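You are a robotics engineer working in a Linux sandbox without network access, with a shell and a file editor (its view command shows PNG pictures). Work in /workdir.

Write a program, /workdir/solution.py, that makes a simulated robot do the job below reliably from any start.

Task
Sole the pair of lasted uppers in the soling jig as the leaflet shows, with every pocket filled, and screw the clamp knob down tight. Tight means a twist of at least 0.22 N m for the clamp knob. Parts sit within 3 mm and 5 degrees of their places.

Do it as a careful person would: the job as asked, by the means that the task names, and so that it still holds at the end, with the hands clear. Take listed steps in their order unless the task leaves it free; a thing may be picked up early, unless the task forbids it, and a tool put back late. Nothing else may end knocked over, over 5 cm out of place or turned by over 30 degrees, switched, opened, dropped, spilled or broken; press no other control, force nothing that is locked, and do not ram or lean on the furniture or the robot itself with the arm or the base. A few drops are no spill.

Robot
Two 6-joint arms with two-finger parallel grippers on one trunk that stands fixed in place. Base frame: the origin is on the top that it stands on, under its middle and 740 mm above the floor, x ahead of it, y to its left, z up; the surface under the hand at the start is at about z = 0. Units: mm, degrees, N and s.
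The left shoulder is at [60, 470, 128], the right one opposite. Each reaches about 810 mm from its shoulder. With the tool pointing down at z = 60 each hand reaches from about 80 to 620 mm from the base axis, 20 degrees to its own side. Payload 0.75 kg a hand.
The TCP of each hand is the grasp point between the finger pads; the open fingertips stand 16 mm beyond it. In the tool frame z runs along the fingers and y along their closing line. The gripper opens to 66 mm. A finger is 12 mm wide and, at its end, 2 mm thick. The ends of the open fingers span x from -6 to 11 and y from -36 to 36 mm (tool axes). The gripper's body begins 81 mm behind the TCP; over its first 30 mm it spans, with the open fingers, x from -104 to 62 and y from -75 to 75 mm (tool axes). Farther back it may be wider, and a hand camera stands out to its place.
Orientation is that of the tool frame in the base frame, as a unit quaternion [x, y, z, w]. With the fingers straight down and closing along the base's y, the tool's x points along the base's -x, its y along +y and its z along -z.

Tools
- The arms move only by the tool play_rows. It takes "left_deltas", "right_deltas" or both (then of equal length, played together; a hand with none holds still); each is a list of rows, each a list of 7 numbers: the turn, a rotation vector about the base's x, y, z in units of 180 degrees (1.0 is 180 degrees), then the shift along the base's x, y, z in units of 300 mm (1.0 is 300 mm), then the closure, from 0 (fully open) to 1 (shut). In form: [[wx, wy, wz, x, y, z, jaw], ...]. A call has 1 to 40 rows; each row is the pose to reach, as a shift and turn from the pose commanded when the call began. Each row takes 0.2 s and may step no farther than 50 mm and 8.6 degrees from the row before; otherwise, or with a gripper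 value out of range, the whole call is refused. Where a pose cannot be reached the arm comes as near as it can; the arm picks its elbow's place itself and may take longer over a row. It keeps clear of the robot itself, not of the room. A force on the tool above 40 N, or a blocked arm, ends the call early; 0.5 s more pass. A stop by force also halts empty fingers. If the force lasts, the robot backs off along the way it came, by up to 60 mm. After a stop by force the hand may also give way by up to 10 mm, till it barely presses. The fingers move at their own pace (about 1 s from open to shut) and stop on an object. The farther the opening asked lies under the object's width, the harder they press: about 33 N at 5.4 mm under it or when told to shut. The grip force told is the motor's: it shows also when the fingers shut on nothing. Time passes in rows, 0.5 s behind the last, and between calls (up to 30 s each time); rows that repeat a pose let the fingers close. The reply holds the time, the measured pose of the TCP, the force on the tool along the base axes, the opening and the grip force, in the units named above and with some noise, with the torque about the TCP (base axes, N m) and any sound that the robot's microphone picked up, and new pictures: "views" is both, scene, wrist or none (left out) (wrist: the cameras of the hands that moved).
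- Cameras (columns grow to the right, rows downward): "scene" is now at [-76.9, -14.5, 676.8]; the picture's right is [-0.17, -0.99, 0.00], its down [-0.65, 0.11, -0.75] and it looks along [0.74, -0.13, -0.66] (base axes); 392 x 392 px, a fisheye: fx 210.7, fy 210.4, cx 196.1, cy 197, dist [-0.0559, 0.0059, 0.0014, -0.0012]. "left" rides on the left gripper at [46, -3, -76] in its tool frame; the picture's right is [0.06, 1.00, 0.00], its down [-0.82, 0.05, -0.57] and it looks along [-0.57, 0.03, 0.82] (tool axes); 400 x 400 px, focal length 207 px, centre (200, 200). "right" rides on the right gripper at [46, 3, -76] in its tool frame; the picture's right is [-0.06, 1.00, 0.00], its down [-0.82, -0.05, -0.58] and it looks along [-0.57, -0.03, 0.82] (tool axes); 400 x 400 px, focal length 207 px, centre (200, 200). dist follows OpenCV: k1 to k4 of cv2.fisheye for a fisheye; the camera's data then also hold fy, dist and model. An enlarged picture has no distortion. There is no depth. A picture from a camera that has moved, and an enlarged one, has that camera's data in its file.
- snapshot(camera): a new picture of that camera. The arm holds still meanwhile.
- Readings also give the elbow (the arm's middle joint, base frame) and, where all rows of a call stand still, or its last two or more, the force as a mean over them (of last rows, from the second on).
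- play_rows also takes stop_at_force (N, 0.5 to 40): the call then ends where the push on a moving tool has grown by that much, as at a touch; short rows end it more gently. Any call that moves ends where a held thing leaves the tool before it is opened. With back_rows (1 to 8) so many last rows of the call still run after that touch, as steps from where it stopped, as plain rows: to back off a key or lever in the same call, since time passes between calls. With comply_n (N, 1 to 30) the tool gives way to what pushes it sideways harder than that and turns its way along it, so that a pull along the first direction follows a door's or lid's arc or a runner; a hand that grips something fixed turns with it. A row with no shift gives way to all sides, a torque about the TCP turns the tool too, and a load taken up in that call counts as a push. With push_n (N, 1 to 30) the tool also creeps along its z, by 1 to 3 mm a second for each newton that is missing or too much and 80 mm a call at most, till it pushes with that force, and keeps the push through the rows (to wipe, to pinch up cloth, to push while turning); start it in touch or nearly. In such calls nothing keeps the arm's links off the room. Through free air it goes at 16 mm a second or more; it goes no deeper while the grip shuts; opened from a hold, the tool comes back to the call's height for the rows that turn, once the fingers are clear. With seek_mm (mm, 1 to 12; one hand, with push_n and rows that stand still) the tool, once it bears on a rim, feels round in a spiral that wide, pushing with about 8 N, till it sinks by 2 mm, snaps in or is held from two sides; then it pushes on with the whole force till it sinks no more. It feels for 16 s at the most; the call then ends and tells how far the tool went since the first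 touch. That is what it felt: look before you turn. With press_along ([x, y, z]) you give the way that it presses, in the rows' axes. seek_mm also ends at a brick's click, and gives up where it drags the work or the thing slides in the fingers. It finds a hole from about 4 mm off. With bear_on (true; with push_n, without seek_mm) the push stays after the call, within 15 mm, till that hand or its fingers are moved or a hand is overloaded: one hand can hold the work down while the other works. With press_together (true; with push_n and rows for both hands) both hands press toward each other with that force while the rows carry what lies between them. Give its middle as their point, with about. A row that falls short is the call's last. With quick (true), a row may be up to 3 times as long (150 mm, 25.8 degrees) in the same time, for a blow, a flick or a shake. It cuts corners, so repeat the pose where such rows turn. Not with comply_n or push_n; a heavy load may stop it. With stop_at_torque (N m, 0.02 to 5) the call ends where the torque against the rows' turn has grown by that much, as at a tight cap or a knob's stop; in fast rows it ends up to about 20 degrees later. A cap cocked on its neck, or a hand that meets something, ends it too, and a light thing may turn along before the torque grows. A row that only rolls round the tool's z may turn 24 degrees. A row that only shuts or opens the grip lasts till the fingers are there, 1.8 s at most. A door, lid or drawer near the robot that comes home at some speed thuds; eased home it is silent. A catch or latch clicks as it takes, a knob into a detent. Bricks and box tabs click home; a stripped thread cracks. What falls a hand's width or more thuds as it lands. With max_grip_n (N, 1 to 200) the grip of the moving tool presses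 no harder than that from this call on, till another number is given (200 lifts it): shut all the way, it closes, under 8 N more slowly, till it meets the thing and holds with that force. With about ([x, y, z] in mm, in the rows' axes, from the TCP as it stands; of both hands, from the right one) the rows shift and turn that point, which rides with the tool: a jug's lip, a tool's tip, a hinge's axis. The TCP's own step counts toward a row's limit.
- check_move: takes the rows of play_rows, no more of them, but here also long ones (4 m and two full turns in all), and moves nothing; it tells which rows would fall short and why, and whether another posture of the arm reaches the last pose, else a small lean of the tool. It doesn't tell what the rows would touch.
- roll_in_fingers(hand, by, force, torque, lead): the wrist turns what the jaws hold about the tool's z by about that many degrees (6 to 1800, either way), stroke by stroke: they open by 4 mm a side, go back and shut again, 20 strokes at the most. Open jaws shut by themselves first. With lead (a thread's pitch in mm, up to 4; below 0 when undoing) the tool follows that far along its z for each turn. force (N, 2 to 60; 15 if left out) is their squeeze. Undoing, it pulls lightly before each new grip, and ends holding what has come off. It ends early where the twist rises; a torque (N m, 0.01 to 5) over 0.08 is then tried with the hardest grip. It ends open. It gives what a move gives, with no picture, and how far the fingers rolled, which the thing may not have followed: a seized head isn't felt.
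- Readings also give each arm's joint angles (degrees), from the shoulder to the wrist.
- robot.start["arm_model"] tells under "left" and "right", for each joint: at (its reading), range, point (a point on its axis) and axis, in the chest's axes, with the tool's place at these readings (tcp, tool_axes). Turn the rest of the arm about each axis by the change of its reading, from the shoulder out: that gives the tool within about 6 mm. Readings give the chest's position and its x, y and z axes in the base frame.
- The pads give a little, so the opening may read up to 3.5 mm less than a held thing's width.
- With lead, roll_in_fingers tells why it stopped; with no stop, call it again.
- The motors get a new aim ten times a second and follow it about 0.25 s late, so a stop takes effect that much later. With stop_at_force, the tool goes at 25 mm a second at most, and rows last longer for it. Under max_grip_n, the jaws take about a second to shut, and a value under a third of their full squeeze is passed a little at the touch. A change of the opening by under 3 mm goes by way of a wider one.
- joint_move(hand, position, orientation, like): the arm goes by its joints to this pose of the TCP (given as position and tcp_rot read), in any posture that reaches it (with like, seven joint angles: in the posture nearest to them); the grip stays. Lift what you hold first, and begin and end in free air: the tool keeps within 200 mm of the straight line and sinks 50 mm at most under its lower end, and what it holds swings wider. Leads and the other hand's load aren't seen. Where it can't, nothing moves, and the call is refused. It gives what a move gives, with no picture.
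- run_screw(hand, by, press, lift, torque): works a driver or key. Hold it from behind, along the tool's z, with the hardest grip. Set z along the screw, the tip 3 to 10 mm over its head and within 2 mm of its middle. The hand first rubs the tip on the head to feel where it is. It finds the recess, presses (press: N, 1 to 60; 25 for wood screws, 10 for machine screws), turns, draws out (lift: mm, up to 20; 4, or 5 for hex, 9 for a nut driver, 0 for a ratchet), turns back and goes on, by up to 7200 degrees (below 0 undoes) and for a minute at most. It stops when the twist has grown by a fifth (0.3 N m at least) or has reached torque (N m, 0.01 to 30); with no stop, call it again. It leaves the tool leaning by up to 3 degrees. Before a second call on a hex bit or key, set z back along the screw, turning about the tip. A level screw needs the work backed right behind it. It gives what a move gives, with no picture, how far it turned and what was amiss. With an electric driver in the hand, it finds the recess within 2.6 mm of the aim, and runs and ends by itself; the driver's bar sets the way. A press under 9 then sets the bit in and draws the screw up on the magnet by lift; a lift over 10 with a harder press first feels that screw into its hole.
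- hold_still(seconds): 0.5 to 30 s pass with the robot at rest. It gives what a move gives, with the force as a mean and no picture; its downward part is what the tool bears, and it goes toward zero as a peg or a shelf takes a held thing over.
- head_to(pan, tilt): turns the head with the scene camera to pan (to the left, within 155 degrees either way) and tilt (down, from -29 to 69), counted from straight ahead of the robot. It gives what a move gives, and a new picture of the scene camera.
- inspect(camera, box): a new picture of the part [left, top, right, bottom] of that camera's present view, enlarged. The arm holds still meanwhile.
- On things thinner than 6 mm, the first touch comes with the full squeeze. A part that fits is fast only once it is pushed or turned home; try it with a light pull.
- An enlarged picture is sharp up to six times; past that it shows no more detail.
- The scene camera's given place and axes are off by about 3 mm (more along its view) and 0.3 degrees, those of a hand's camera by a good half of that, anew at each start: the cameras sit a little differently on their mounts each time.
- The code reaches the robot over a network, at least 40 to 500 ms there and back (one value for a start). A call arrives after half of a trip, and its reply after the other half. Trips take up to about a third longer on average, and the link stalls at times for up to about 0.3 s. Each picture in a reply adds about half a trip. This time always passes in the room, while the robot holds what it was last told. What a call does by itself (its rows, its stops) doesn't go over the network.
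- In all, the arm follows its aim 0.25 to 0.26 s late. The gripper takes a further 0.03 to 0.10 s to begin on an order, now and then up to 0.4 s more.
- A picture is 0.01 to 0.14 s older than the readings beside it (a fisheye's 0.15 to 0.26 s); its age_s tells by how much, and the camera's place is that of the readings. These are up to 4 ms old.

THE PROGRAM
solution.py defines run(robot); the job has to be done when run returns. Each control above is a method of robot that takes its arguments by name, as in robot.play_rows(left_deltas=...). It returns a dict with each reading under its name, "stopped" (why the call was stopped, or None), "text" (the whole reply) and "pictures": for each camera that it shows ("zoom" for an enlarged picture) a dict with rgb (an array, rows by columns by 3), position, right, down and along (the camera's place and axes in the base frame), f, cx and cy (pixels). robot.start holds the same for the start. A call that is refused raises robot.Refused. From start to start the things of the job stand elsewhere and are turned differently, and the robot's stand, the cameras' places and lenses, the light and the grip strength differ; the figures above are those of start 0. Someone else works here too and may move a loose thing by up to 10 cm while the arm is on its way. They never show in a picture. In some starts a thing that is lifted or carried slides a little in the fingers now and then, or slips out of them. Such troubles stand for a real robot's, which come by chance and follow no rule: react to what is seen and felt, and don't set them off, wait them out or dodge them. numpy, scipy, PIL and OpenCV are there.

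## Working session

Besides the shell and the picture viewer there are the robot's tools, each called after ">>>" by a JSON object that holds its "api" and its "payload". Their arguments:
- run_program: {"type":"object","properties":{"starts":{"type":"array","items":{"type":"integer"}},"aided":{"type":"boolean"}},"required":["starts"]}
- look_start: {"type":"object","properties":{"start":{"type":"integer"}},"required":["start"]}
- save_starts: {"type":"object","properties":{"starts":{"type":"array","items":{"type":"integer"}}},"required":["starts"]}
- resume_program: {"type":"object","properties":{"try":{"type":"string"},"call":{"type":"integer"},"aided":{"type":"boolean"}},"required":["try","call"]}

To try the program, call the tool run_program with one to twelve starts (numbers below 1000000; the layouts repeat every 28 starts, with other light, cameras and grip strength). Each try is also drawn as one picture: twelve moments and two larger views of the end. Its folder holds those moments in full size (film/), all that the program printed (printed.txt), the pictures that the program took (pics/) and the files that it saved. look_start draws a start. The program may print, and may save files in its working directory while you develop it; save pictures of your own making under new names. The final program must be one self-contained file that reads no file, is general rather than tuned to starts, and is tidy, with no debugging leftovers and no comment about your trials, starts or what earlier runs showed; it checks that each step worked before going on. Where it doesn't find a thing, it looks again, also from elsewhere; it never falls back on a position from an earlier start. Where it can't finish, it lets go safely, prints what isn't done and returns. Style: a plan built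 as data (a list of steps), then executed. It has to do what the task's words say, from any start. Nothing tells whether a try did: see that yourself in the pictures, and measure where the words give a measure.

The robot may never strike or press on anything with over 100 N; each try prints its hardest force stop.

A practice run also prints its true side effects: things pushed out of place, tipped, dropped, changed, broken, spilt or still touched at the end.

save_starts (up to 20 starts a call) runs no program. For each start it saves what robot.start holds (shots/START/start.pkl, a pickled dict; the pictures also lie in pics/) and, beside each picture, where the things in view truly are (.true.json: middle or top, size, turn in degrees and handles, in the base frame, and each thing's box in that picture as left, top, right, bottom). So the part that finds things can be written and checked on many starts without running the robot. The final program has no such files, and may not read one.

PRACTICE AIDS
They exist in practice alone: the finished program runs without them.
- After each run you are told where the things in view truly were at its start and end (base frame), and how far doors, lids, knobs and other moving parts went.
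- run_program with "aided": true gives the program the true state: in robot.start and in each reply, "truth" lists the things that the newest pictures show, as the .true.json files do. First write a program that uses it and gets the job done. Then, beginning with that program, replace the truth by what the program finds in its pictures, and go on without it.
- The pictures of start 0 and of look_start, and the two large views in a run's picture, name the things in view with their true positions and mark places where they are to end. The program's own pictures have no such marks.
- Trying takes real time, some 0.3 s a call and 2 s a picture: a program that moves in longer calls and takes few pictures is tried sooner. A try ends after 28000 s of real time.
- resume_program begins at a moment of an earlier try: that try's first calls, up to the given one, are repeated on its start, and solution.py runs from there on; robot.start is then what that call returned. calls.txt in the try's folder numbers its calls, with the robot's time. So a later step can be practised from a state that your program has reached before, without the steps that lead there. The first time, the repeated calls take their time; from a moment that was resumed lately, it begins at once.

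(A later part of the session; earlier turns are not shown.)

```bash
cd /workdir && cat src/a_geo.py src/b_fit.py
```

```text
from collections import namedtuple
from itertools import islice

import cv2
import numpy as np
from scipy.spatial import ConvexHull
from scipy.spatial.transform import Rotation


# ---------------------------------------------------------------- geometry (mm; poses are 4 x 4)

def pose(p=(0, 0, 0), R=None):
    T = np.eye(4)
    T[:3, 3] = p
    if R is not None:
        T[:3, :3] = R
    return T


def turn(axis, degrees):
    c, s = np.cos(np.radians(degrees)), np.sin(np.radians(degrees))
    i, j = {'x': (1, 2), 'y': (2, 0), 'z': (0, 1)}[axis]
    T = np.eye(4)
    T[i, i], T[i, j], T[j, i], T[j, j] = c, -s, s, c
    return T


def shift(x=0.0, y=0.0, z=0.0):
    return pose((x, y, z))


def flat(x, y, z, yaw):
    return shift(x, y, z) @ turn('z', yaw)


def twist(v):
    """The pose of a shift (mm) and a rotation vector (degrees)."""
    return pose(v[:3], cv2.Rodrigues(np.radians(np.asarray(v[3:6], float)))[0])


def untwist(T):
    return np.r_[T[:3, 3], Rotation.from_matrix(T[:3, :3]).as_rotvec(degrees=True)]


def inv(T):
    return np.linalg.inv(T)


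def carry(T, points):
    return np.asarray(points, float) @ T[:3, :3].T + T[:3, 3]


def yaw_of(T):
    return np.degrees(np.arctan2(T[1, 0], T[0, 0]))


def wrap(degrees, period=360.0):
    return (degrees + period / 2) % period - period / 2


def norm(v):
    return np.linalg.norm(v, axis=-1)


def unit(v):
    return v / (norm(v)[..., None] + 1e-12)


def circle(radius, count=24, x=0.0, y=0.0):
    a = np.arange(count) * 2 * np.pi / count
    return np.c_[x + radius * np.cos(a), y + radius * np.sin(a)]


def rectangle(length, width, x=0.0, y=0.0):
    return np.array([[1, -1], [1, 1], [-1, 1], [-1, -1]]) * [length / 2, width / 2] + [x, y]


def at_height(outline, z):
    return np.c_[outline, np.full(len(outline), float(z))]


def prism(outline, low, high):
    return np.vstack([at_height(outline, low), at_height(outline, high)])


def grown(outline, by):
    """A closed anticlockwise outline, moved outward."""
    along = unit(np.roll(outline, -1, 0) - outline)
    out = np.c_[along[:, 1], -along[:, 0]]
    mitre = out + np.roll(out, 1, 0)
    return outline + by * mitre / np.sum(mitre * out, 1)[:, None]


def oval(length, width, squareness, x=0.0, count=24):
    c = circle(1.0, count)
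    return np.sign(c) * np.abs(c) ** (2 / squareness) * [length / 2, width / 2] + [x, 0]


def mirrored(points):
    """The same outline or line on the other side of the x axis, running the same way round."""
    points = np.array(points, float)[::-1]
    points[:, 1] *= -1
    return points


def band(outer, inner):
    return np.vstack([outer, outer[:1], inner[:1], inner[::-1]])


def bevelled(outline, height, bevel):
    return np.vstack([prism(outline, bevel, height - bevel), prism(grown(outline, -bevel), 0, height)])


def skin(corners, spacing):
    """Points all over the convex hull of these corners."""
    points = []
    for a, b, c in corners[ConvexHull(corners, qhull_options='QJ').simplices]:
        n = int(max(norm(b - a), norm(c - a), norm(c - b)) / spacing) + 1
        points += [a + (b - a) * i / n + (c - a) * j / n for i in range(n + 1) for j in range(n + 1 - i)]
    _, first = np.unique(np.round(np.array(points) / spacing), axis=0, return_index=True)
    return np.vstack([corners, np.array(points)[first]])


# ---------------------------------------------------------------- fitting shapes to the edges in pictures

class Shape:
    """Corner points, with the convex pieces, marked lines and solids that are made of them.

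    A look is a colour weighting that rises from the inside of an edge to its outside.
    """

    def __init__(self, margin=1.5):
        self.margin = margin
        self.points = np.zeros((0, 3))
        self.pieces, self.lines, self.solids = [], [], []

    def _keep(self, points):
        first = len(self.points)
        self.points = np.vstack([self.points, points])
        return np.arange(first, len(self.points))

    def piece(self, points, look, either=False, group=None, weight=1.0):
        """A convex piece whose silhouette shows; the pieces of a group have one silhouette."""
        self.pieces.append((self._keep(points), look, either, group, weight))
        return self

    def line(self, points, look, either=False, weight=1.0, closed=True):
        """An edge that runs anticlockwise round its inside; a closed one shows only from above."""
        index = self._keep(points)
        self.lines.append((np.r_[index, index[0]] if closed else index, look, either, weight))
        return self

    def solid(self, points):
        """A convex body that hides what lies behind it."""
        self.solids.append(np.unique(ConvexHull(points).equations.round(4), axis=0))
        return self


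class View:
    """A picture without distortion, and its camera's pose as given."""

    def __init__(self, picture):
        self.rgb = picture['rgb'].astype(np.float32)
        self.f = float(picture['f'])
        self.centre = np.array([picture['cx'], picture['cy']], float) - 0.5
        axes = np.array([picture['right'], picture['down'], picture['along']]).T
        self.given = pose(picture['position'], Rotation.from_matrix(axes).as_matrix())
        self.size = np.array(self.rgb.shape[1::-1])

    def pixels(self, points):
        return self.centre + self.f * points[:, :2] / np.maximum(points[:, 2:], 1.0)

    def rays(self, pixels):
        return np.c_[(np.atleast_2d(pixels) - self.centre) / self.f, np.ones(len(np.atleast_2d(pixels)))]

    def colours(self, pixels):
        maps = pixels.astype(np.float32).reshape(len(pixels), -1, 2)
        found = cv2.remap(self.rgb, maps, None, cv2.INTER_LINEAR, borderMode=cv2.BORDER_REPLICATE)
        return found.reshape(*pixels.shape[:-1], 3)


def hidden(points, shape, T, margin):
    """Which points (camera frame) lie behind the solids of a shape at T."""
    back = inv(T)
    eye, ends = back[:3, 3], carry(back, points)
    result = np.zeros(len(points), bool)
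    for planes in shape.solids:
        start = planes[:, :3] @ eye + planes[:, 3] - margin
        rate = (ends - eye) @ planes[:, :3].T
        meet = -start / np.where(np.abs(rate) < 1e-9, 1e-9, rate)
        enter = np.where(rate < 0, meet, 0).max(1)
        leave = np.where(rate >= 0, meet, 1).min(1)
        result |= np.maximum(enter, 0) < np.minimum(leave, 1)
    return result


class Edges:
    """Sample points on the edges that a shape at T (camera frame) shows in a view."""

    def __init__(self, view, shape, T, covers, spacing=4.0):
        seen = carry(T, shape.points)
        flat_points = view.pixels(seen)
        spans, unions = [], {}
        for index, look, either, group, weight in shape.pieces:
            if seen[index, 2].min() < 12:
                continue
            ring = index[cv2.convexHull(flat_points[index].astype(np.float32), returnPoints=False).ravel()]
            if weight:
                spans.append((np.r_[ring, ring[0]], 1.0, look, either, group, weight))
            if group:
                mask = unions.setdefault(group, np.zeros(view.size[::-1], np.uint8))
                cv2.fillConvexPoly(mask, np.round(flat_points[ring] * 16).astype(np.int32), 1, shift=4)
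        eye_height = inv(T)[2, 3]
        for index, look, either, weight in shape.lines:
            if index[0] != index[-1] or eye_height > shape.points[index, 2].max():
                spans.append((index, -1.0, look, either, None, weight))
        parts = [self._sample(view, seen, flat_points, span, unions, spacing) for span in spans]
        table = np.vstack(parts) if parts else np.zeros((0, 12))
        first, second, share = table[:, 0].astype(int), table[:, 1].astype(int), table[:, 2:3]
        points = seen[first] * (1 - share) + seen[second] * share
        keep = np.ones(len(table), bool)
        for other, where, margin in covers:
            keep &= ~hidden(points, other, where, margin)
        table = table[keep]
        self.first, self.second, self.share = first[keep], second[keep], share[keep]
        self.pixels, self.normals, self.looks = table[:, 3:5], table[:, 5:7], table[:, 7:10]
        self.either, self.weights = table[:, 10] > 0, table[:, 11]
        self.view, self.points = view, self.among(shape.points)

    @staticmethod
    def _sample(view, seen, flat_points, span, unions, spacing):
        ring, side, look, either, group, weight = span
        a, b = ring[:-1], ring[1:]
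        ahead = (seen[a, 2] > 12) & (seen[b, 2] > 12)
        a, b = a[ahead], b[ahead]
        step = flat_points[b] - flat_points[a]
        lengths = norm(step)
        ends = np.cumsum(lengths)
        if not len(ends) or ends[-1] < 2 * spacing:
            return np.zeros((0, 12))
        marks = np.arange(spacing / 2, ends[-1], spacing)
        k = np.searchsorted(ends, marks)
        t = 1 - (ends[k] - marks) / np.maximum(lengths[k], 1e-9)
        pixels = flat_points[a[k]] + t[:, None] * step[k]
        normals = side * unit(np.c_[step[k, 1], -step[k, 0]])
        share = t * seen[a[k], 2] / (t * seen[a[k], 2] + (1 - t) * seen[b[k], 2])
        table = np.c_[a[k], b[k], share, pixels, normals, np.tile([*look, either, weight], (len(k), 1))]
        table = table[np.all((pixels > 3) & (pixels < view.size - 4), 1)]
        if group:
            beyond = np.round(table[:, 3:5] + 2.0 * table[:, 5:7]).astype(int)
            table = table[unions[group][beyond[:, 1], beyond[:, 0]] == 0]
        return table

    def __len__(self):
        return len(self.pixels)

    def among(self, points):
        return points[self.first] * (1 - self.share) + points[self.second] * self.share

    def offsets(self, T, points=None):
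        """How far the samples have moved outward, in pixels, if the shape is at T."""
        moved = self.view.pixels(carry(T, self.points if points is None else points))
        return np.sum((moved - self.pixels) * self.normals, 1)

    def scan(self, reach):
        """Find the candidate edges along each sample's normal: their offsets and strengths."""
        steps = np.arange(-reach - 2, reach + 3.0)
        across = np.c_[-self.normals[:, 1], self.normals[:, 0]]
        grid = self.pixels[:, None] + steps[:, None] * self.normals[:, None]
        colours = sum(self.view.colours(grid + side * across[:, None]) for side in (-1, 0, 1)) / 3
        value = np.einsum('nsc,nc->ns', colours, self.looks)
        slope = value[:, 2:] - value[:, :-2]
        slope = np.where(self.either[:, None], np.abs(slope), slope)
        left, mid, right = slope[:, :-2], slope[:, 1:-1], slope[:, 2:]
        peak = (mid > left) & (mid >= right)
        self.found = steps[2:-2] + np.where(peak, (right - left) / np.maximum(4 * mid - 2 * left - 2 * right, 1e-6), 0)
        level = colours.max(2)
        contrast = mid / (np.maximum(level[:, 4:], level[:, :-4]) + 30)
        self.strength = np.where(peak, np.clip((contrast - 0.02) / 0.12, 0, 1) + 0.3 * np.clip(contrast, 0, 1), 0)

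    def choose(self, offsets, spread):
        """The likeliest candidate for each sample, and how much it counts."""
        score = self.strength * np.exp(-0.5 * ((self.found - offsets[:, None]) / spread) ** 2)
        best = score.argmax(1)
        rows = np.arange(len(best))
        return self.found[rows, best], np.minimum(score[rows, best], 1.0)

    def vote(self, reach):
        """The shift of the whole pattern within the picture that meets the most edges, and its score."""
        pad = reach + 2
        smooth = cv2.GaussianBlur(self.view.rgb, (0, 0), 1.3)
        level = cv2.dilate(smooth.max(2), np.ones((5, 5), np.uint8))[..., None] + 30
        slopes = [np.pad(np.gradient(smooth, axis=a) / level, ((pad, pad), (pad, pad), (0, 0))) for a in (1, 0)]
        total = np.zeros((2 * reach + 1,) * 2)
        for (u, v), n, look, either in zip(np.round(self.pixels).astype(int) + pad, self.normals, self.looks, self.either):
            window = np.s_[v - reach:v + reach + 1, u - reach:u + reach + 1]
            slope = (n[0] * slopes[0][window] + n[1] * slopes[1][window]) @ look
            total += np.tanh((np.abs(slope) * 0.6 if either else np.maximum(slope, 0)) / 0.05)
        v, u = np.unravel_index(total.argmax(), total.shape)
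        return np.array([u - reach, v - reach], float), total.max() / max(len(self), 1)


def edges_in(layout, spacing=4.0):
    """The edges of every tracked shape. A layout lists (view, shape, pose in the camera frame, tracked)."""
    return [Edges(view, shape, T, [(s, W, s.margin) for v, s, W, _ in layout if v is view and s is not shape], spacing)
            for view, shape, T, tracked in layout if tracked]


def tracked_poses(layout):
    return [T for _, _, T, tracked in layout if tracked]


def linearise(layout_of, x, edges):
    """The change of each sample's pixel position with the unknowns."""
    def pixels(values):
        return np.vstack([e.view.pixels(carry(T, e.points)) for e, T in zip(edges, tracked_poses(layout_of(values)))])
    base = pixels(x)
    return np.stack([(pixels(x + step) - base) / 0.01 for step in 0.01 * np.eye(len(x))], 2)


def coarse_fit(layout_of, x, information, reach):
    """Move the unknowns so that the first tracked shape lies where its pattern fits best."""
    edges = edges_in(layout_of(x), 6.0)[:1]
    if len(edges[0]) < 6:
        return x, 0.0
    offset, score = edges[0].vote(reach)
    J = linearise(layout_of, x, edges).reshape(-1, len(x))
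    weight = 10.0 / len(edges[0])
    wanted = np.tile(offset, len(edges[0]))
    return x + np.linalg.solve(weight * J.T @ J + information, weight * J.T @ wanted), score


class Fit:
    """The unknowns that lay the tracked shapes on their edges, given a prior round zero."""

    NOISE = 1.0

    def __init__(self, layout_of, x, information, reaches=(8, 4, 2)):
        for reach in reaches:
            edges = edges_in(layout_of(x))
            J = np.einsum('nk,nkj->nj', np.vstack([e.normals for e in edges]), linearise(layout_of, x, edges))
            cuts = np.cumsum([len(e) for e in edges])[:-1]
            trust = np.concatenate([e.weights for e in edges]) / self.NOISE ** 2
            step = np.zeros(len(x))
            for e in edges:
                if len(e):
                    e.scan(reach + 1)
            for spread in np.geomspace(reach * 0.6, max(0.7, reach * 0.2), 6):
                picks = [e.choose(o, spread) if len(e) else (o, o) for e, o in zip(edges, np.split(J @ step, cuts))]
                found, weight = (np.concatenate(column) for column in zip(*picks))
                weighted = J.T * (weight * trust / max(1.0, spread))
                step = np.linalg.solve(weighted @ J + information, weighted @ found - information @ x)
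            x = x + step
        self.x, self.edges, self.picks = x, edges, picks
        self.evidence = weighted @ J
        self.covariance = np.linalg.inv(self.evidence + information)
        self.counts = [len(e) for e in edges]
        self.scores = [float(np.average(w, weights=e.weights)) if len(e) else 0.0 for e, (_, w) in zip(edges, picks)]


def prior(*deviations):
    return np.diag(1.0 / np.square(np.concatenate([np.atleast_1d(d) for d in deviations]).astype(float)))


class Belief:
    """Named groups of unknowns with one joint Gaussian estimate."""

    def __init__(self):
        self.mean, self.covariance, self.index = np.zeros(0), np.zeros((0, 0)), {}

    def __getitem__(self, name):
        return self.mean[self.index[name]]

    def reset(self, name, deviations):
        if name not in self.index:
            self.index[name] = np.arange(len(self.mean), len(self.mean) + len(deviations))
            self.mean = np.pad(self.mean, (0, len(deviations)))
            self.covariance = np.pad(self.covariance, (0, len(deviations)))
        self.fade(name, 0.0, deviations)

    def fade(self, name, kept, deviations):
        """Let a group forget what it knew, down to the kept share."""
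        i = self.index[name]
        self.mean[i] *= kept
        self.covariance[i] *= kept
        self.covariance[:, i] *= kept
        self.covariance[i, i] += (1 - kept ** 2) * np.square(deviations)

    def loosen(self, name, deviations):
        i = self.index[name]
        self.covariance[i, i] += np.square(deviations)

    def deviation(self, name):
        return np.sqrt(np.diag(self.covariance)[self.index[name]])

    def fit(self, names, layout_from, reaches=(8, 4, 2), search=0, guesses=({},)):
        """Fit these groups to pictures; layout_from takes their values. The belief stays as it is.

        Each guess maps (group, place) to a first offset; the best of the fits that begin there is given.
        """
        index = np.concatenate([self.index[n] for n in names])
        known = {n: self.mean[i] for n, i in self.index.items()}
        cuts = np.cumsum([len(self.index[n]) for n in names])[:-1]
        information = np.linalg.inv(self.covariance[np.ix_(index, index)])

        def values(x):
            return {**known, **dict(zip(names, np.split(self.mean[index] + x, cuts)))}

        def layout_of(x):
            return layout_from(values(x))

        def fit_from(guess):
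            x = np.zeros(len(index))
            for (name, place), offset in guess.items():
                x[index == self.index[name][place]] = offset
            if search:
                x, _ = coarse_fit(layout_of, x, information, search)
            fit = Fit(layout_of, x, information, reaches)
            fit.index, fit.information, fit.values = index, information, values(fit.x)
            fit.surprise = float(np.sqrt(fit.x @ information @ fit.x))
            return fit

        return max(map(fit_from, guesses), key=lambda fit: np.dot(fit.scores, fit.counts) - fit.surprise ** 2 / 8)

    def accept(self, fit):
        gain = self.covariance[:, fit.index] @ fit.information
        self.mean = self.mean + gain @ fit.x
        change = self.covariance[np.ix_(fit.index, fit.index)] - fit.covariance
        self.covariance = self.covariance - gain @ change @ gain.T
        self.covariance = (self.covariance + self.covariance.T) / 2
```

```bash
cd /workdir && cat src/c_arm.py src/d_shapes.py
```

```text
# ---------------------------------------------------------------- the arms

SIDES = {'left': 1, 'right': -1}
DOWN = turn('y', 180)
FULL_GAP = 66.0
CAMERA_MOUNT = {'left': twist([46.78, -2.82, -75.81, -28.09, -26.41, 83.66]),
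                'right': twist([46.60, 2.91, -76.05, -26.84, -28.53, 90.24])}


class Trouble(Exception):
    """A step did not go as it should."""


class Arm:
    """One arm: its kinematics, the estimate of its errors, and moves that make up for joint friction."""

    UPPER_ARM, BEND, FOREARM, HAND = 305.85, 11.23, 300.0, 199.8
    SAG = np.array([0.0, 0.175, 0.13, 0.6, 0.4, 0.0])
    FRICTION = np.array([0.11, 1.12, 0.25, 0.14, 0.15, 0.17])
    ERROR_SPREAD = [1.5, 1.0, 1.0, 4.0, 4.0, 4.0, 9.0, 5.0, 5.0, 0.5, 0.5, 0.3, 0.06, 0.06, 0.4, 0.4]
    MOUNT_SPREAD = [1.2, 1.2, 3.0, 0.2, 0.2, 0.2]
    DRIFT_SPREAD = [0.4, 0.4, 0.4, 0.08, 0.08, 0.08]

    def __init__(self, robot, side, belief):
        self.robot, self.side, self.belief = robot, side, belief
        model = robot.start['arm_model'][side]
        self.shoulder = np.array(model['point'][1]) + np.round(robot.start['chest position'])
        self.sense = np.array([-1, 1, 1, -1, 1, -1.0]) if model['axis'][0][2] < 0 else np.ones(6)
        self.limits = np.array(model['range'])[[0, 1, 3, 4, 5, 6]]
        self.groups = [side + ' errors', side + ' drift', side + ' mount']
        for group, spread in zip(self.groups, (self.ERROR_SPREAD, self.DRIFT_SPREAD, self.MOUNT_SPREAD)):
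            belief.reset(group, spread)
        self.heading, self.bias = np.zeros(6), np.zeros(6)
        self.closure, self.synced = 0.0, False
        self.read(robot.start)
        self.aim = self.last_look = self.joints
        self.told_mount = inv(self.forward(self.joints)) @ View(robot.start['pictures'][side]).given

    # kinematics

    def frames(self, joints):
        """The elbow, the wrist and the tool, without errors."""
        q = joints * self.sense
        waist = pose(self.shoulder) @ turn('z', q[0])
        elbow = waist @ turn('y', q[1] + self.BEND) @ shift(z=self.UPPER_ARM)
        wrist = elbow @ turn('y', q[2] - self.BEND) @ shift(z=self.FOREARM) @ turn('z', q[3])
        return elbow, wrist, wrist @ turn('y', q[4]) @ turn('z', q[5]) @ shift(z=self.HAND)

    def forward(self, joints):
        return self.frames(joints)[2]

    def inverse(self, T):
        wrist = T[:3, 3] - T[:3, 2] * self.HAND - self.shoulder
        far, a, b = norm(wrist), self.UPPER_ARM, self.FOREARM
        if not 60 < far < a + b - 0.5:
            return None
        waist = np.degrees(np.arctan2(wrist[1], wrist[0]))
        slope = np.degrees(np.arctan2(norm(wrist[:2]), wrist[2]))
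        upper = slope - np.degrees(np.arccos((a * a + far * far - b * b) / (2 * a * far)))
        fore = slope + np.degrees(np.arccos((b * b + far * far - a * a) / (2 * b * far)))
        M = (turn('z', waist) @ turn('y', fore)).T[:3, :3] @ T[:3, :3]
        hand = np.degrees([np.arctan2(M[1, 2], M[0, 2]), np.arccos(np.clip(M[2, 2], -1, 1)), np.arctan2(M[2, 1], -M[2, 0])])
        return np.r_[waist, upper - self.BEND, fore - upper + self.BEND, hand] * self.sense

    def gravity(self, joints):
        """Roughly the torque (N m) that the arm's weight puts on each joint."""
        elbow, wrist, tool = self.frames(joints)
        e, w = elbow[:3, 3], wrist[:3, 3]
        hand = w + 80 * tool[:3, 2]
        levers = [0.52 * (e - self.shoulder) + 0.7 * ((e + w) / 2 - self.shoulder) + 0.9 * (hand - self.shoulder),
                  0.35 * (w - e) + 0.9 * (hand - e), 0.9 * (hand - w), 0.9 * (hand - w)]
        axes = [elbow[:3, 1], elbow[:3, 1], wrist[:3, 2], wrist[:3, 1]]
        torques = [9.81e-3 * (lever[0] * axis[1] - lever[1] * axis[0]) for lever, axis in zip(levers, axes)]
        return np.r_[0, torques, 0] * self.sense

    def _errors(self, joints, values):
        errors = values[self.groups[0]]
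        offsets = errors[:6] + np.r_[0, errors[12:], 0] * self.gravity(joints)
        return offsets, pose(self.shoulder) @ twist(errors[6:12]) @ pose(-self.shoulder), twist(values[self.groups[1]])

    def pose(self, values=None, joints=None):
        """Where the tool truly is, as far as known."""
        joints = self.joints if joints is None else joints
        offsets, base, drift = self._errors(joints, values or self.belief)
        return base @ self.forward(joints + offsets) @ drift

    def mount(self, values=None):
        return CAMERA_MOUNT[self.side] @ twist((values or self.belief)[self.groups[2]])

    def solve(self, T):
        """The joint readings that truly put the tool at T, or None."""
        _, base, drift = self._errors(self.joints, self.belief)
        joints = self.inverse(inv(base) @ T @ inv(drift))
        return None if joints is None else joints - self._errors(joints, self.belief)[0]

    def slack(self, joints):
        """How many degrees these joints keep from their limits and from a straight elbow or wrist."""
        if joints is None:
            return -99.0
        inside = np.minimum(joints - self.limits[:, 0], self.limits[:, 1] - joints).min()
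        return min(inside - 4, joints[2] - self.BEND - 10, joints[4] - 10, 100 - abs(joints[3]))

    # readings

    def read(self, reply):
        side = self.side
        joints = np.array(reply[side + '_joint angles'])[[0, 1, 3, 4, 5, 6]]
        told = pose(reply[side + '_position'], Rotation.from_quat(reply[side + '_tcp_rot']).as_matrix())
        weights = 1 / np.array([0.12, 0.12, 0.12, 0.1, 0.1, 0.1])
        miss = [untwist(inv(told) @ self.forward(joints + step)) * weights for step in np.vstack([np.zeros(6), np.eye(6) * 0.1])]
        J = (np.array(miss[1:]) - miss[0]).T / 0.1
        self.joints = joints - np.linalg.solve(J.T @ J + np.eye(6) / 0.05 ** 2, J.T @ miss[0])
        self.gap, self.grip = reply[side + '_finger_gap'], reply[side + '_finger_force']
        self.force = np.array(reply.get(side + '_mean force', reply[side + '_wrist_force']))
        self.reply = reply

    # moves

    def _aims(self, path):
        """What to command so that the joints follow this path in spite of sag and friction."""
        before, aims = self.joints, []
        for joints in path:
            moving = np.abs(joints - before) > 0.12
            self.heading = np.where(moving, np.sign(joints - before), self.heading)
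            before = np.where(moving, joints, before)
            aims.append(joints - self._lag(joints))
        return aims

    def _lag(self, joints):
        return self.SAG * self.gravity(joints) - self.FRICTION * self.heading + self.bias

    def _rows(self, aims):
        """Poses along these joint aims, close enough together for rows."""
        poses, before = [], self.aim
        for aim in aims:
            step = untwist(inv(self.forward(before)) @ self.forward(aim))
            count = int(max(norm(step[:3]) / 45, norm(step[3:]) / 8)) + 1
            poses += [before + (aim - before) * (k + 1) / count for k in range(count)]
            before = aim
        return poses

    def send(self, aims, **options):
        """Play joint aims as rows."""
        aims = self._rows(aims)
        for first in range(0, len(aims), 40):
            chunk, start = aims[first:first + 40], self.forward(self.aim)
            rows = []
            for T in map(self.forward, chunk):
                rows.append([*(untwist(T @ inv(start))[3:] / 180), *((T[:3, 3] - start[:3, 3]) / 300), self.closure])
            self.read(self.robot.play_rows(**{self.side + '_deltas': np.array(rows).tolist()}, **options))
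            self.aim = chunk[-1]
            if self.reply['stopped']:
                self.aim, self.synced = self.joints, False
                raise Trouble('the move was stopped: ' + str(self.reply['stopped']))

    def follow(self, path, learn=True, **options):
        """Go through these joint readings."""
        self.send(self._aims(path), **options)
        if learn:
            self.bias += np.clip(0.5 * (self.joints - self.aim - self._lag(self.joints)), -0.3, 0.3)

    def jump(self, joints):
        """Go by the joints, in free air; this also makes the commanded pose known."""
        aim = self._aims([joints])[0]
        T = self.forward(aim)
        like = np.insert(aim, 2, 0.0).tolist()
        self.read(self.robot.joint_move(hand=self.side, position=T[:3, 3].tolist(), like=like,
                                        orientation=Rotation.from_matrix(T[:3, :3]).as_quat().tolist()))
        self.aim, self.synced = aim, True

    def line(self, goal, step=25.0, start=None):
        """The joints along the straight way to a true pose."""
        start = self.pose() if start is None else start
        way, spin = goal[:3, 3] - start[:3, 3], untwist(goal @ inv(start))[3:]
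        count = int(max(norm(way) / step, norm(spin) / 6)) + 1
        shares = np.arange(1, count + 1) / count
        path = [self.solve(pose(start[:3, 3] + s * way, (twist([0, 0, 0, *(s * spin)]) @ start)[:3, :3])) for s in shares]
        if min(map(self.slack, path)) < -4:
            raise Trouble('the pose is out of reach')
        return path

    def go(self, goal, step=25.0, **options):
        self.follow(self.line(goal, step), **options)

    def settle(self, goal, across=0.6, upright=1.5, tries=6):
        """Creep toward a true pose till the tool is that near to it."""
        for _ in range(tries):
            miss = self.pose()[:3, 3] - goal[:3, 3]
            if norm(miss[:2]) <= across and abs(miss[2]) <= upright:
                break
            self.go(goal, 4.0)

    def wiggle_in(self, above, inside, home, radius, roll):
        """Sink from above to inside while the waist and the wrist sway the tool in small circles; then go on home."""
        lead, sinking, rest = self.line(above, 3.0), self.line(inside, 0.55, above), self.line(home, 3.0, inside)
        aims = np.array(self._aims(lead + sinking + rest + rest[-1:]))
        here = self.forward(sinking[0])[:2, 3]
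        J = np.array([self.forward(sinking[0] + step)[:2, 3] - here for step in 0.1 * np.eye(6)]).T / 0.1
        free_joints = np.diag([1, 0, 0, 0.3, 1, 0])
        sway = free_joints @ J.T @ inv(J @ free_joints @ J.T)
        for k in range(len(sinking)):
            size, phase = min(1.0, (k + 1) / 4), k * 2 * np.pi / 6
            aims[len(lead) + k] += size * (radius * sway @ [np.cos(phase), np.sin(phase)] + np.eye(6)[5] * roll * np.sin(0.7 * phase))
        self.send(aims)

    def set_gap(self, gap):
        self.closure = float(np.clip(1 - gap / FULL_GAP, 0, 1))
        self.send([self.aim])

    # pictures

    def view(self):
        """A picture of the hand's camera."""
        view = View(self.robot.snapshot(camera=self.side)['pictures'][self.side])
        joints = self.inverse(view.given @ inv(self.told_mount))
        if joints is not None and np.abs(wrap(joints - self.joints)).max() < 1:
            self.joints = self.joints + wrap(joints - self.joints)
        self.belief.fade(self.groups[1], np.exp(-norm(self.joints - self.last_look) / 40), self.DRIFT_SPREAD)
        self.last_look = self.joints
        return view

    def camera(self, values=None):
        return self.pose(values) @ self.mount(values)


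# ---------------------------------------------------------------- the hand, the jig and the parts

def look_of(*rgb):
    """The colour weighting that is blind to every shade of this colour, and rises toward grey."""
    colour = unit(np.array(rgb, float))
    look = 1 - colour.sum() * colour
    return tuple(look / np.abs(look).max())


def tint_of(*rgb):
    """The colour weighting that is blind to every grey, and rises away from this colour."""
    look = np.mean(rgb) - np.array(rgb, float)
    return tuple(look / np.abs(look).max())


DARK, BRIGHT = (1 / 3, 1 / 3, 1 / 3), (-1 / 3, -1 / 3, -1 / 3)
BLUE, TEAL, GREEN, MAGENTA = (50, 95, 190), (50, 185, 145), (50, 145, 70), (165, 82, 115)
YELLOW, ORANGE, RED, PINK = (215, 180, 45), (230, 125, 40), (185, 52, 42), (215, 135, 130)

FINGERTIP = np.array([[8.4, 0.0, 17.7], [-1.3, 0.0, 16.3]])
FINGER_EDGE = np.array([[14.04, 14.82, -12], [8.41, 0.48, 17.67], [-1.23, -0.07, 16.27], [-21.52, 5.53, -40]])
FINGER_BLADE = np.vstack([FINGERTIP, FINGERTIP + [0, 2, 0], [[-26, 6, -52], [-26, 26, -52], [18, 4, -37], [18, 24, -37]]])
FINGER_ROOT = np.array([[x, y, z] for x, z in ((18, -37), (27, -43), (29, -54), (18, -80), (-26, -52), (-22, -80))
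                        for y in (4.5, 27)])
FINGERS = {side: Shape(2.0).line((FINGER_EDGE * [1, side, 1])[::side], DARK, closed=False)
           .solid(np.maximum(FINGER_BLADE, [-99, 2.9, -99]) * [1, side, 1]).solid(FINGER_ROOT * [1, side, 1]) for side in (-1, 1)}
FINGER_SKIN = np.vstack([skin(FINGER_BLADE, 2.5), skin(FINGER_ROOT, 6)])
BODY_SKIN = np.vstack([skin(prism(outline, low, high), 7) for outline, low, high in (
    (rectangle(46, 152), -105, -71), (rectangle(42, 24, 43), -100, -63),
    (rectangle(84, 46, -63), -140, -90), (circle(38, 8), -235, -105))])


def hand_points(gap):
    """Points on the hand, in the tool frame."""
    finger = FINGER_SKIN + [0, gap / 2, 0]
    return np.vstack([finger, finger * [1, -1, 1], BODY_SKIN])


Grip = namedtuple('Grip', 'x y yaw width tips cost')
Colour = namedtuple('Colour', 'hue saturation brightness relief', defaults=[0])


class Kind:
    """One sort of thing, in its own frame with z = 0 at its underside.

    shapes: what the cameras see of it.  blocks: (outline, height), the room that it takes.
    grips: where the fingertips may close on it.  turns: the turns about z that leave it the same.
    colour and patch: the tint, relative to the table's, and the (outline, height) that it is found by.
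    """

    def __init__(self, name, shapes, blocks, grips=(), turns=(0,), colour=None, patch=None):
        self.name, self.shapes, self.blocks, self.grips, self.turns = name, shapes, blocks, grips, turns
        self.colour, self.patch = colour, patch or blocks[0]
        self.middle = np.r_[(self.patch[0].min(0) + self.patch[0].max(0)) / 2, 0]
        self.height = max(height for _, height in blocks)
        self.skin = skin(prism(blocks[0][0], 0, 3), 7) if grips else None


ANY_TURN, HALF_TURN = tuple(range(0, 360, 15)), (0, 180)

PLATE_TOP = 12.0
STUD_X, STUD_RADIUS, STUD_TOP = -41.4, 3.8, 151.7
HEEL_ARC = np.array([[-59.6, 86.0], [-66.8, 83.5], [-75.2, 78.0], [-80.9, 69.5], [-82.0, 62.2],
                     [-80.8, 54.8], [-76.1, 47.2], [-67.9, 41.4], [-59.8, 38.2]])
TOE_ARC = np.array([[58.6, 26.8], [68.4, 29.1], [77.0, 33.8], [83.0, 40.3], [86.2, 47.8], [86.7, 55.4],
                    [85.9, 62.2], [82.3, 69.7], [75.5, 77.0], [69.1, 81.3], [61.2, 85.4]])
JIG_LETTERS = ([[10.9, 69.5], [-10.7, 69.4], [-11.1, 53.2], [-7.3, 53.4], [-7.3, 65.1], [10.9, 65.1]],
               [[9.2, -54.2], [-9.0, -54.1], [-9.3, -57.9], [-2.1, -57.9], [-2.7, -62.8], [-9.0, -66.8], [-10.5, -72.5],
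                [-2.0, -66.5], [1.0, -69.5], [4.6, -70.3], [7.8, -68.7], [9.6, -64.5]])
LEFT_SOLE = np.array([
    [-77.1, -6.8], [-73.2, -11.9], [-66.3, -16.5], [-54.7, -20.0], [-43.0, -22.4], [-30.2, -23.8], [-16.4, -25.1],
    [-2.4, -26.4], [11.6, -27.7], [25.6, -29.1], [38.9, -29.9], [48.6, -29.9], [58.7, -28.7], [66.9, -26.1],
    [73.1, -22.0], [76.7, -17.0], [78.5, -11.6], [78.7, -5.1], [77.0, 1.5], [72.9, 7.3], [65.0, 13.3], [54.1, 19.1],
    [42.6, 23.4], [30.7, 26.7], [20.5, 28.0], [11.2, 27.9], [-1.9, 26.5], [-15.8, 24.9], [-29.6, 23.8], [-42.0, 22.4],
    [-53.3, 20.1], [-65.0, 16.8], [-73.0, 12.1], [-76.9, 7.0], [-78.5, 2.2], [-78.4, -1.9]])
SOLE_WIDTHS = ((-25, 48.5), (-12, 50.9), (0, 53.3), (12, 55.7))
OUTSOLE_FLOOR, MIDSOLE_BED, POCKET_DEPTH = 3.15, 16.8, 10.0
ROUND_POCKETS, LIGHT_POCKET, SHANK_POCKET = ((-53.95, 0.0), (40.17, 8.16), (40.17, -14.11)), (-28.1, 0.0), (4.8, 0.0)
NECK_X, NECK_TOP = -44.5, 82.3


def jig_kind():
    arcs, plate, stud = Shape(), Shape(-1.0), Shape()
    outline = rectangle(207.7, 248.1)
    blocks = [(outline, PLATE_TOP), (circle(STUD_RADIUS + 1, 12, STUD_X), STUD_TOP + 2)]
    for middle in (HEEL_ARC, TOE_ARC, mirrored(HEEL_ARC), mirrored(TOE_ARC)):
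        along = unit(np.gradient(middle, axis=0))
        out = np.c_[along[:, 1], -along[:, 0]]
        blocks.append((np.vstack([middle + 4.2 * out, (middle - 4.2 * out)[::-1]]), PLATE_TOP + 6))
        for k in range(len(middle) - 1):
            m, n = middle[k:k + 2], out[k:k + 2]
            arcs.piece(np.vstack([prism(m + 4.16 * n, PLATE_TOP, PLATE_TOP + 5.86), prism(m - 4.16 * n, PLATE_TOP, PLATE_TOP + 4.16),
                                  at_height(m - 2.46 * n, PLATE_TOP + 5.86)]), look_of(*BLUE), group='arcs')
    plate.line(at_height(outline, PLATE_TOP), DARK, True, 0.5).solid(prism(outline, -5, PLATE_TOP))
    for x, y in rectangle(188, 228):
        plate.piece(prism(circle(4.83, 6, x, y), PLATE_TOP, PLATE_TOP + 1.5), DARK)
    for letter in JIG_LETTERS:
        plate.line(at_height(letter, PLATE_TOP), DARK)
    rod = prism(circle(STUD_RADIUS, 16, STUD_X), PLATE_TOP, STUD_TOP)
    return Kind('jig', [arcs, plate, stud.piece(rod, DARK, True).solid(rod)], blocks)


def leaflet_kind(lean=0.53):
    """The leaflet leans back from its lower edge, whose middle is its origin."""
    corners = np.array([[262 * lean, 210, 264], [0, 210, 2], [0, -210, 2], [262 * lean, -210, 264]])
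    sheet = Shape().line(corners, BRIGHT, closed=False).solid(np.vstack([corners, corners + [20, 0, 0]]))
    steps = [(rectangle(196 - z * lean, 424, 97 + z * lean / 2), z + 10) for z in range(0, 260, 10)]
    return Kind('leaflet', [sheet], steps)


def sided(side, points):
    return np.array(points, float) if side == 'left' else mirrored(points)


def sole_grips(extra, tips, rim, floor):
    """Across the whole sole or, where there is no room beside it, on its rim."""
    across = [Grip(x, 0, yaw, width + extra, tips, abs(x) / 25) for x, width in SOLE_WIDTHS for yaw in HALF_TURN]
    edge = (dict(SOLE_WIDTHS)[0] + extra - rim) / 2
    return across + [Grip(0, sign * edge, yaw + 5.5 * sign, rim, floor + 0.8, 9) for sign in (-1, 1) for yaw in HALF_TURN]


def sole_edge(side, margin, z):
    return at_height(sided(side, grown(LEFT_SOLE, margin)), z)


def outsole_kind(side):
    outline, inner = (sole_edge(side, margin, 0)[:, :2] for margin in (1.4, -1.5))
    shape = Shape(0.5).piece(np.vstack([sole_edge(side, 1.54, 1.6), sole_edge(side, 1.41, 7.9)]), look_of(*MAGENTA), weight=0.6)
    shape.piece(np.vstack([sole_edge(side, 0.66, 0.4), sole_edge(side, 1.29, 8.4)]), tint_of(*MAGENTA), weight=0.6)
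    shape.line(at_height(inner, 6.4), DARK, weight=0.3).solid(prism(outline, -1.5, 7))
    return Kind(side + ' outsole', [shape], [(outline, OUTSOLE_FLOOR), (band(outline, inner), 9)], sole_grips(2.8, 2.5, 2.9, OUTSOLE_FLOOR),
                colour=Colour(28, 0.22, (-1.6, 0.2)), patch=(outline, 6))


def midsole_kind(side):
    outline, inner = (sole_edge(side, margin, 0)[:, :2] for margin in (0.9, -2.66))
    shape = Shape(-0.3)
    for pocket in [circle(9.6, 20, *centre) for centre in ROUND_POCKETS] + [rectangle(19.2, 27.05, *LIGHT_POCKET),
                                                                            rectangle(35.3, 15.35, *SHANK_POCKET)]:
        shape.line(at_height(sided(side, pocket), 16.35), DARK)
    shape.line(at_height(inner, 21.0), DARK, weight=0.3).line(sole_edge(side, -0.1, 22.85), BRIGHT, weight=0.4)
    shape.solid(prism(outline, -1, MIDSOLE_BED - 2.5))
    return Kind(side + ' midsole', [shape], [(outline, MIDSOLE_BED), (band(outline, inner), 22.8)], sole_grips(2.6, 13, 3.5, MIDSOLE_BED),
                colour=Colour(None, 0.3, (-0.9, 2.0), 0.04), patch=(outline, 18))


def upper_kind(side):
    base, neck = sided(side, grown(LEFT_SOLE, -4)), oval(38.6, 18.4, 2.87, NECK_X)
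    peg = np.vstack([prism(neck, 50, NECK_TOP - 1.6), at_height(grown(neck, -1.6), NECK_TOP)])
    ring, angle = oval(49.8, 25.1, 2.3, -45.7, 16), np.arange(16) * np.pi / 8
    rise = 55.5 + 2.2 * np.cos(angle) + 5.3 * np.cos(2 * angle)
    collar = np.vstack([np.c_[grown(ring, 3 * c), rise + 3 * s] for c, s in circle(1.0, 12)[[-2, -1, 0, 1, 2, 3]]])
    strap = ([[-16.9, 17.5, 46.3], [-9.7, 8.6, 55.3], [-8.0, 0, 57.4], [-10.0, -9.0, 55.0], [-17.7, -17.5, 45.3]],
             [[-2.7, -18.2, 41.0], [3.5, -9.7, 48.4], [5.1, 0, 50.3], [3.6, 9.2, 48.5], [-2.6, 18.6, 41.7]])
    toe = sided(side, [[49.8, -24.9, 13.0], [60.8, -20.8, 14.9], [68.5, -15.4, 15.1], [70.8, -8.5, 14.9],
                       [69.2, -0.4, 14.8], [63.3, 6.2, 14.7], [52.8, 13.6, 14.3]])
    bulk = np.vstack([prism(base, 1, 10), toe, collar, *strap, [[-73, 0, 30], [-62, 14, 30], [-62, -14, 30]]])
    top = Shape(1).piece(peg, look_of(*TEAL), group='neck').piece(np.c_[grown(ring, -2.1), rise], tint_of(*TEAL), group='neck', weight=0.3).solid(peg)
    body = Shape(1).piece(collar, tint_of(*PINK), weight=0.5).line(toe, DARK, closed=False).solid(bulk - [0, 0, 4])
    body.piece(prism(base, 1, 8), DARK, True, 'body', 0.5).piece(bulk, DARK, group='body', weight=0)
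    for edge in strap:
        body.line(edge, BRIGHT, closed=False)
    blocks = [(base, 24), (oval(120, 48, 3, -16), 42), (oval(84, 38, 3, -34), 58), (grown(ring, 3), 64), (neck, NECK_TOP)]
    return Kind('lasted ' + side + ' upper', [top, body], blocks, [Grip(NECK_X, 0, yaw, 18.4, 67, 0) for yaw in HALF_TURN],
                colour=Colour(-173, 0.5, (-1.6, 0.4)), patch=(grown(neck, 3), 75))


def block_kind(name, outline, height, bevel, rgb, colour, turns, tips, hole=0.0):
    """A part that is one bevelled prism, held across its middle."""
    body = bevelled(outline, height, bevel)
    shape = Shape(0.3).piece(body, look_of(*rgb) if rgb else DARK).solid(body)
    if rgb:
        shape.line(at_height(grown(outline, -bevel / 4), height - bevel / 2), tint_of(*rgb), weight=0.5)
    if hole:
        shape.line(at_height(circle(hole), height - 0.5), DARK)
    length, width = np.ptp(outline, axis=0)
    grips = [Grip(0, 0, 0, width, tips, 0)]
    if turns == HALF_TURN and length < 40:
        grips.append(Grip(0, 0, 90, length, tips, 0))
    return Kind(name, [shape], [(outline, height)], grips, turns, colour)


JIG, LEAFLET = jig_kind(), leaflet_kind()
OUTSOLE, MIDSOLE, UPPER = ({side: make(side) for side in SIDES} for make in (outsole_kind, midsole_kind, upper_kind))
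SHANK = block_kind('arch shank', rectangle(33.8, 13.9), 10, 0.45, BLUE, Colour(124, 0.45, (-2, 0.3)), HALF_TURN, 4.5)
LIGHT = block_kind('heel light', rectangle(17.8, 25.7), 10, 0.7, GREEN, Colour(-143, 0.35, (-2, 0.3)), HALF_TURN, 4.5)
PAD = block_kind('cushion pad', circle(8.93), 10, 1.0, ORANGE, Colour(-57, 0.45, (-1.5, 0.4)), ANY_TURN, 4.5)
CAP = block_kind('press cap', oval(48.6, 28.3, 2.67), 18, 1.0, RED, Colour(-5, 0.5, (-2, 0.2)), HALF_TURN, 5)
BAR = block_kind('press bar', rectangle(155.5, 27.6), 12, 0.3, YELLOW, Colour(-84, 0.55, (-1.2, 0.6)), HALF_TURN, 2.5, 4.7)
KNOB = block_kind('clamp knob', circle(18), 18, 1.0, None, Colour(None, 0.4, (-4, -0.55)), ANY_TURN, 5, 4.4)
```

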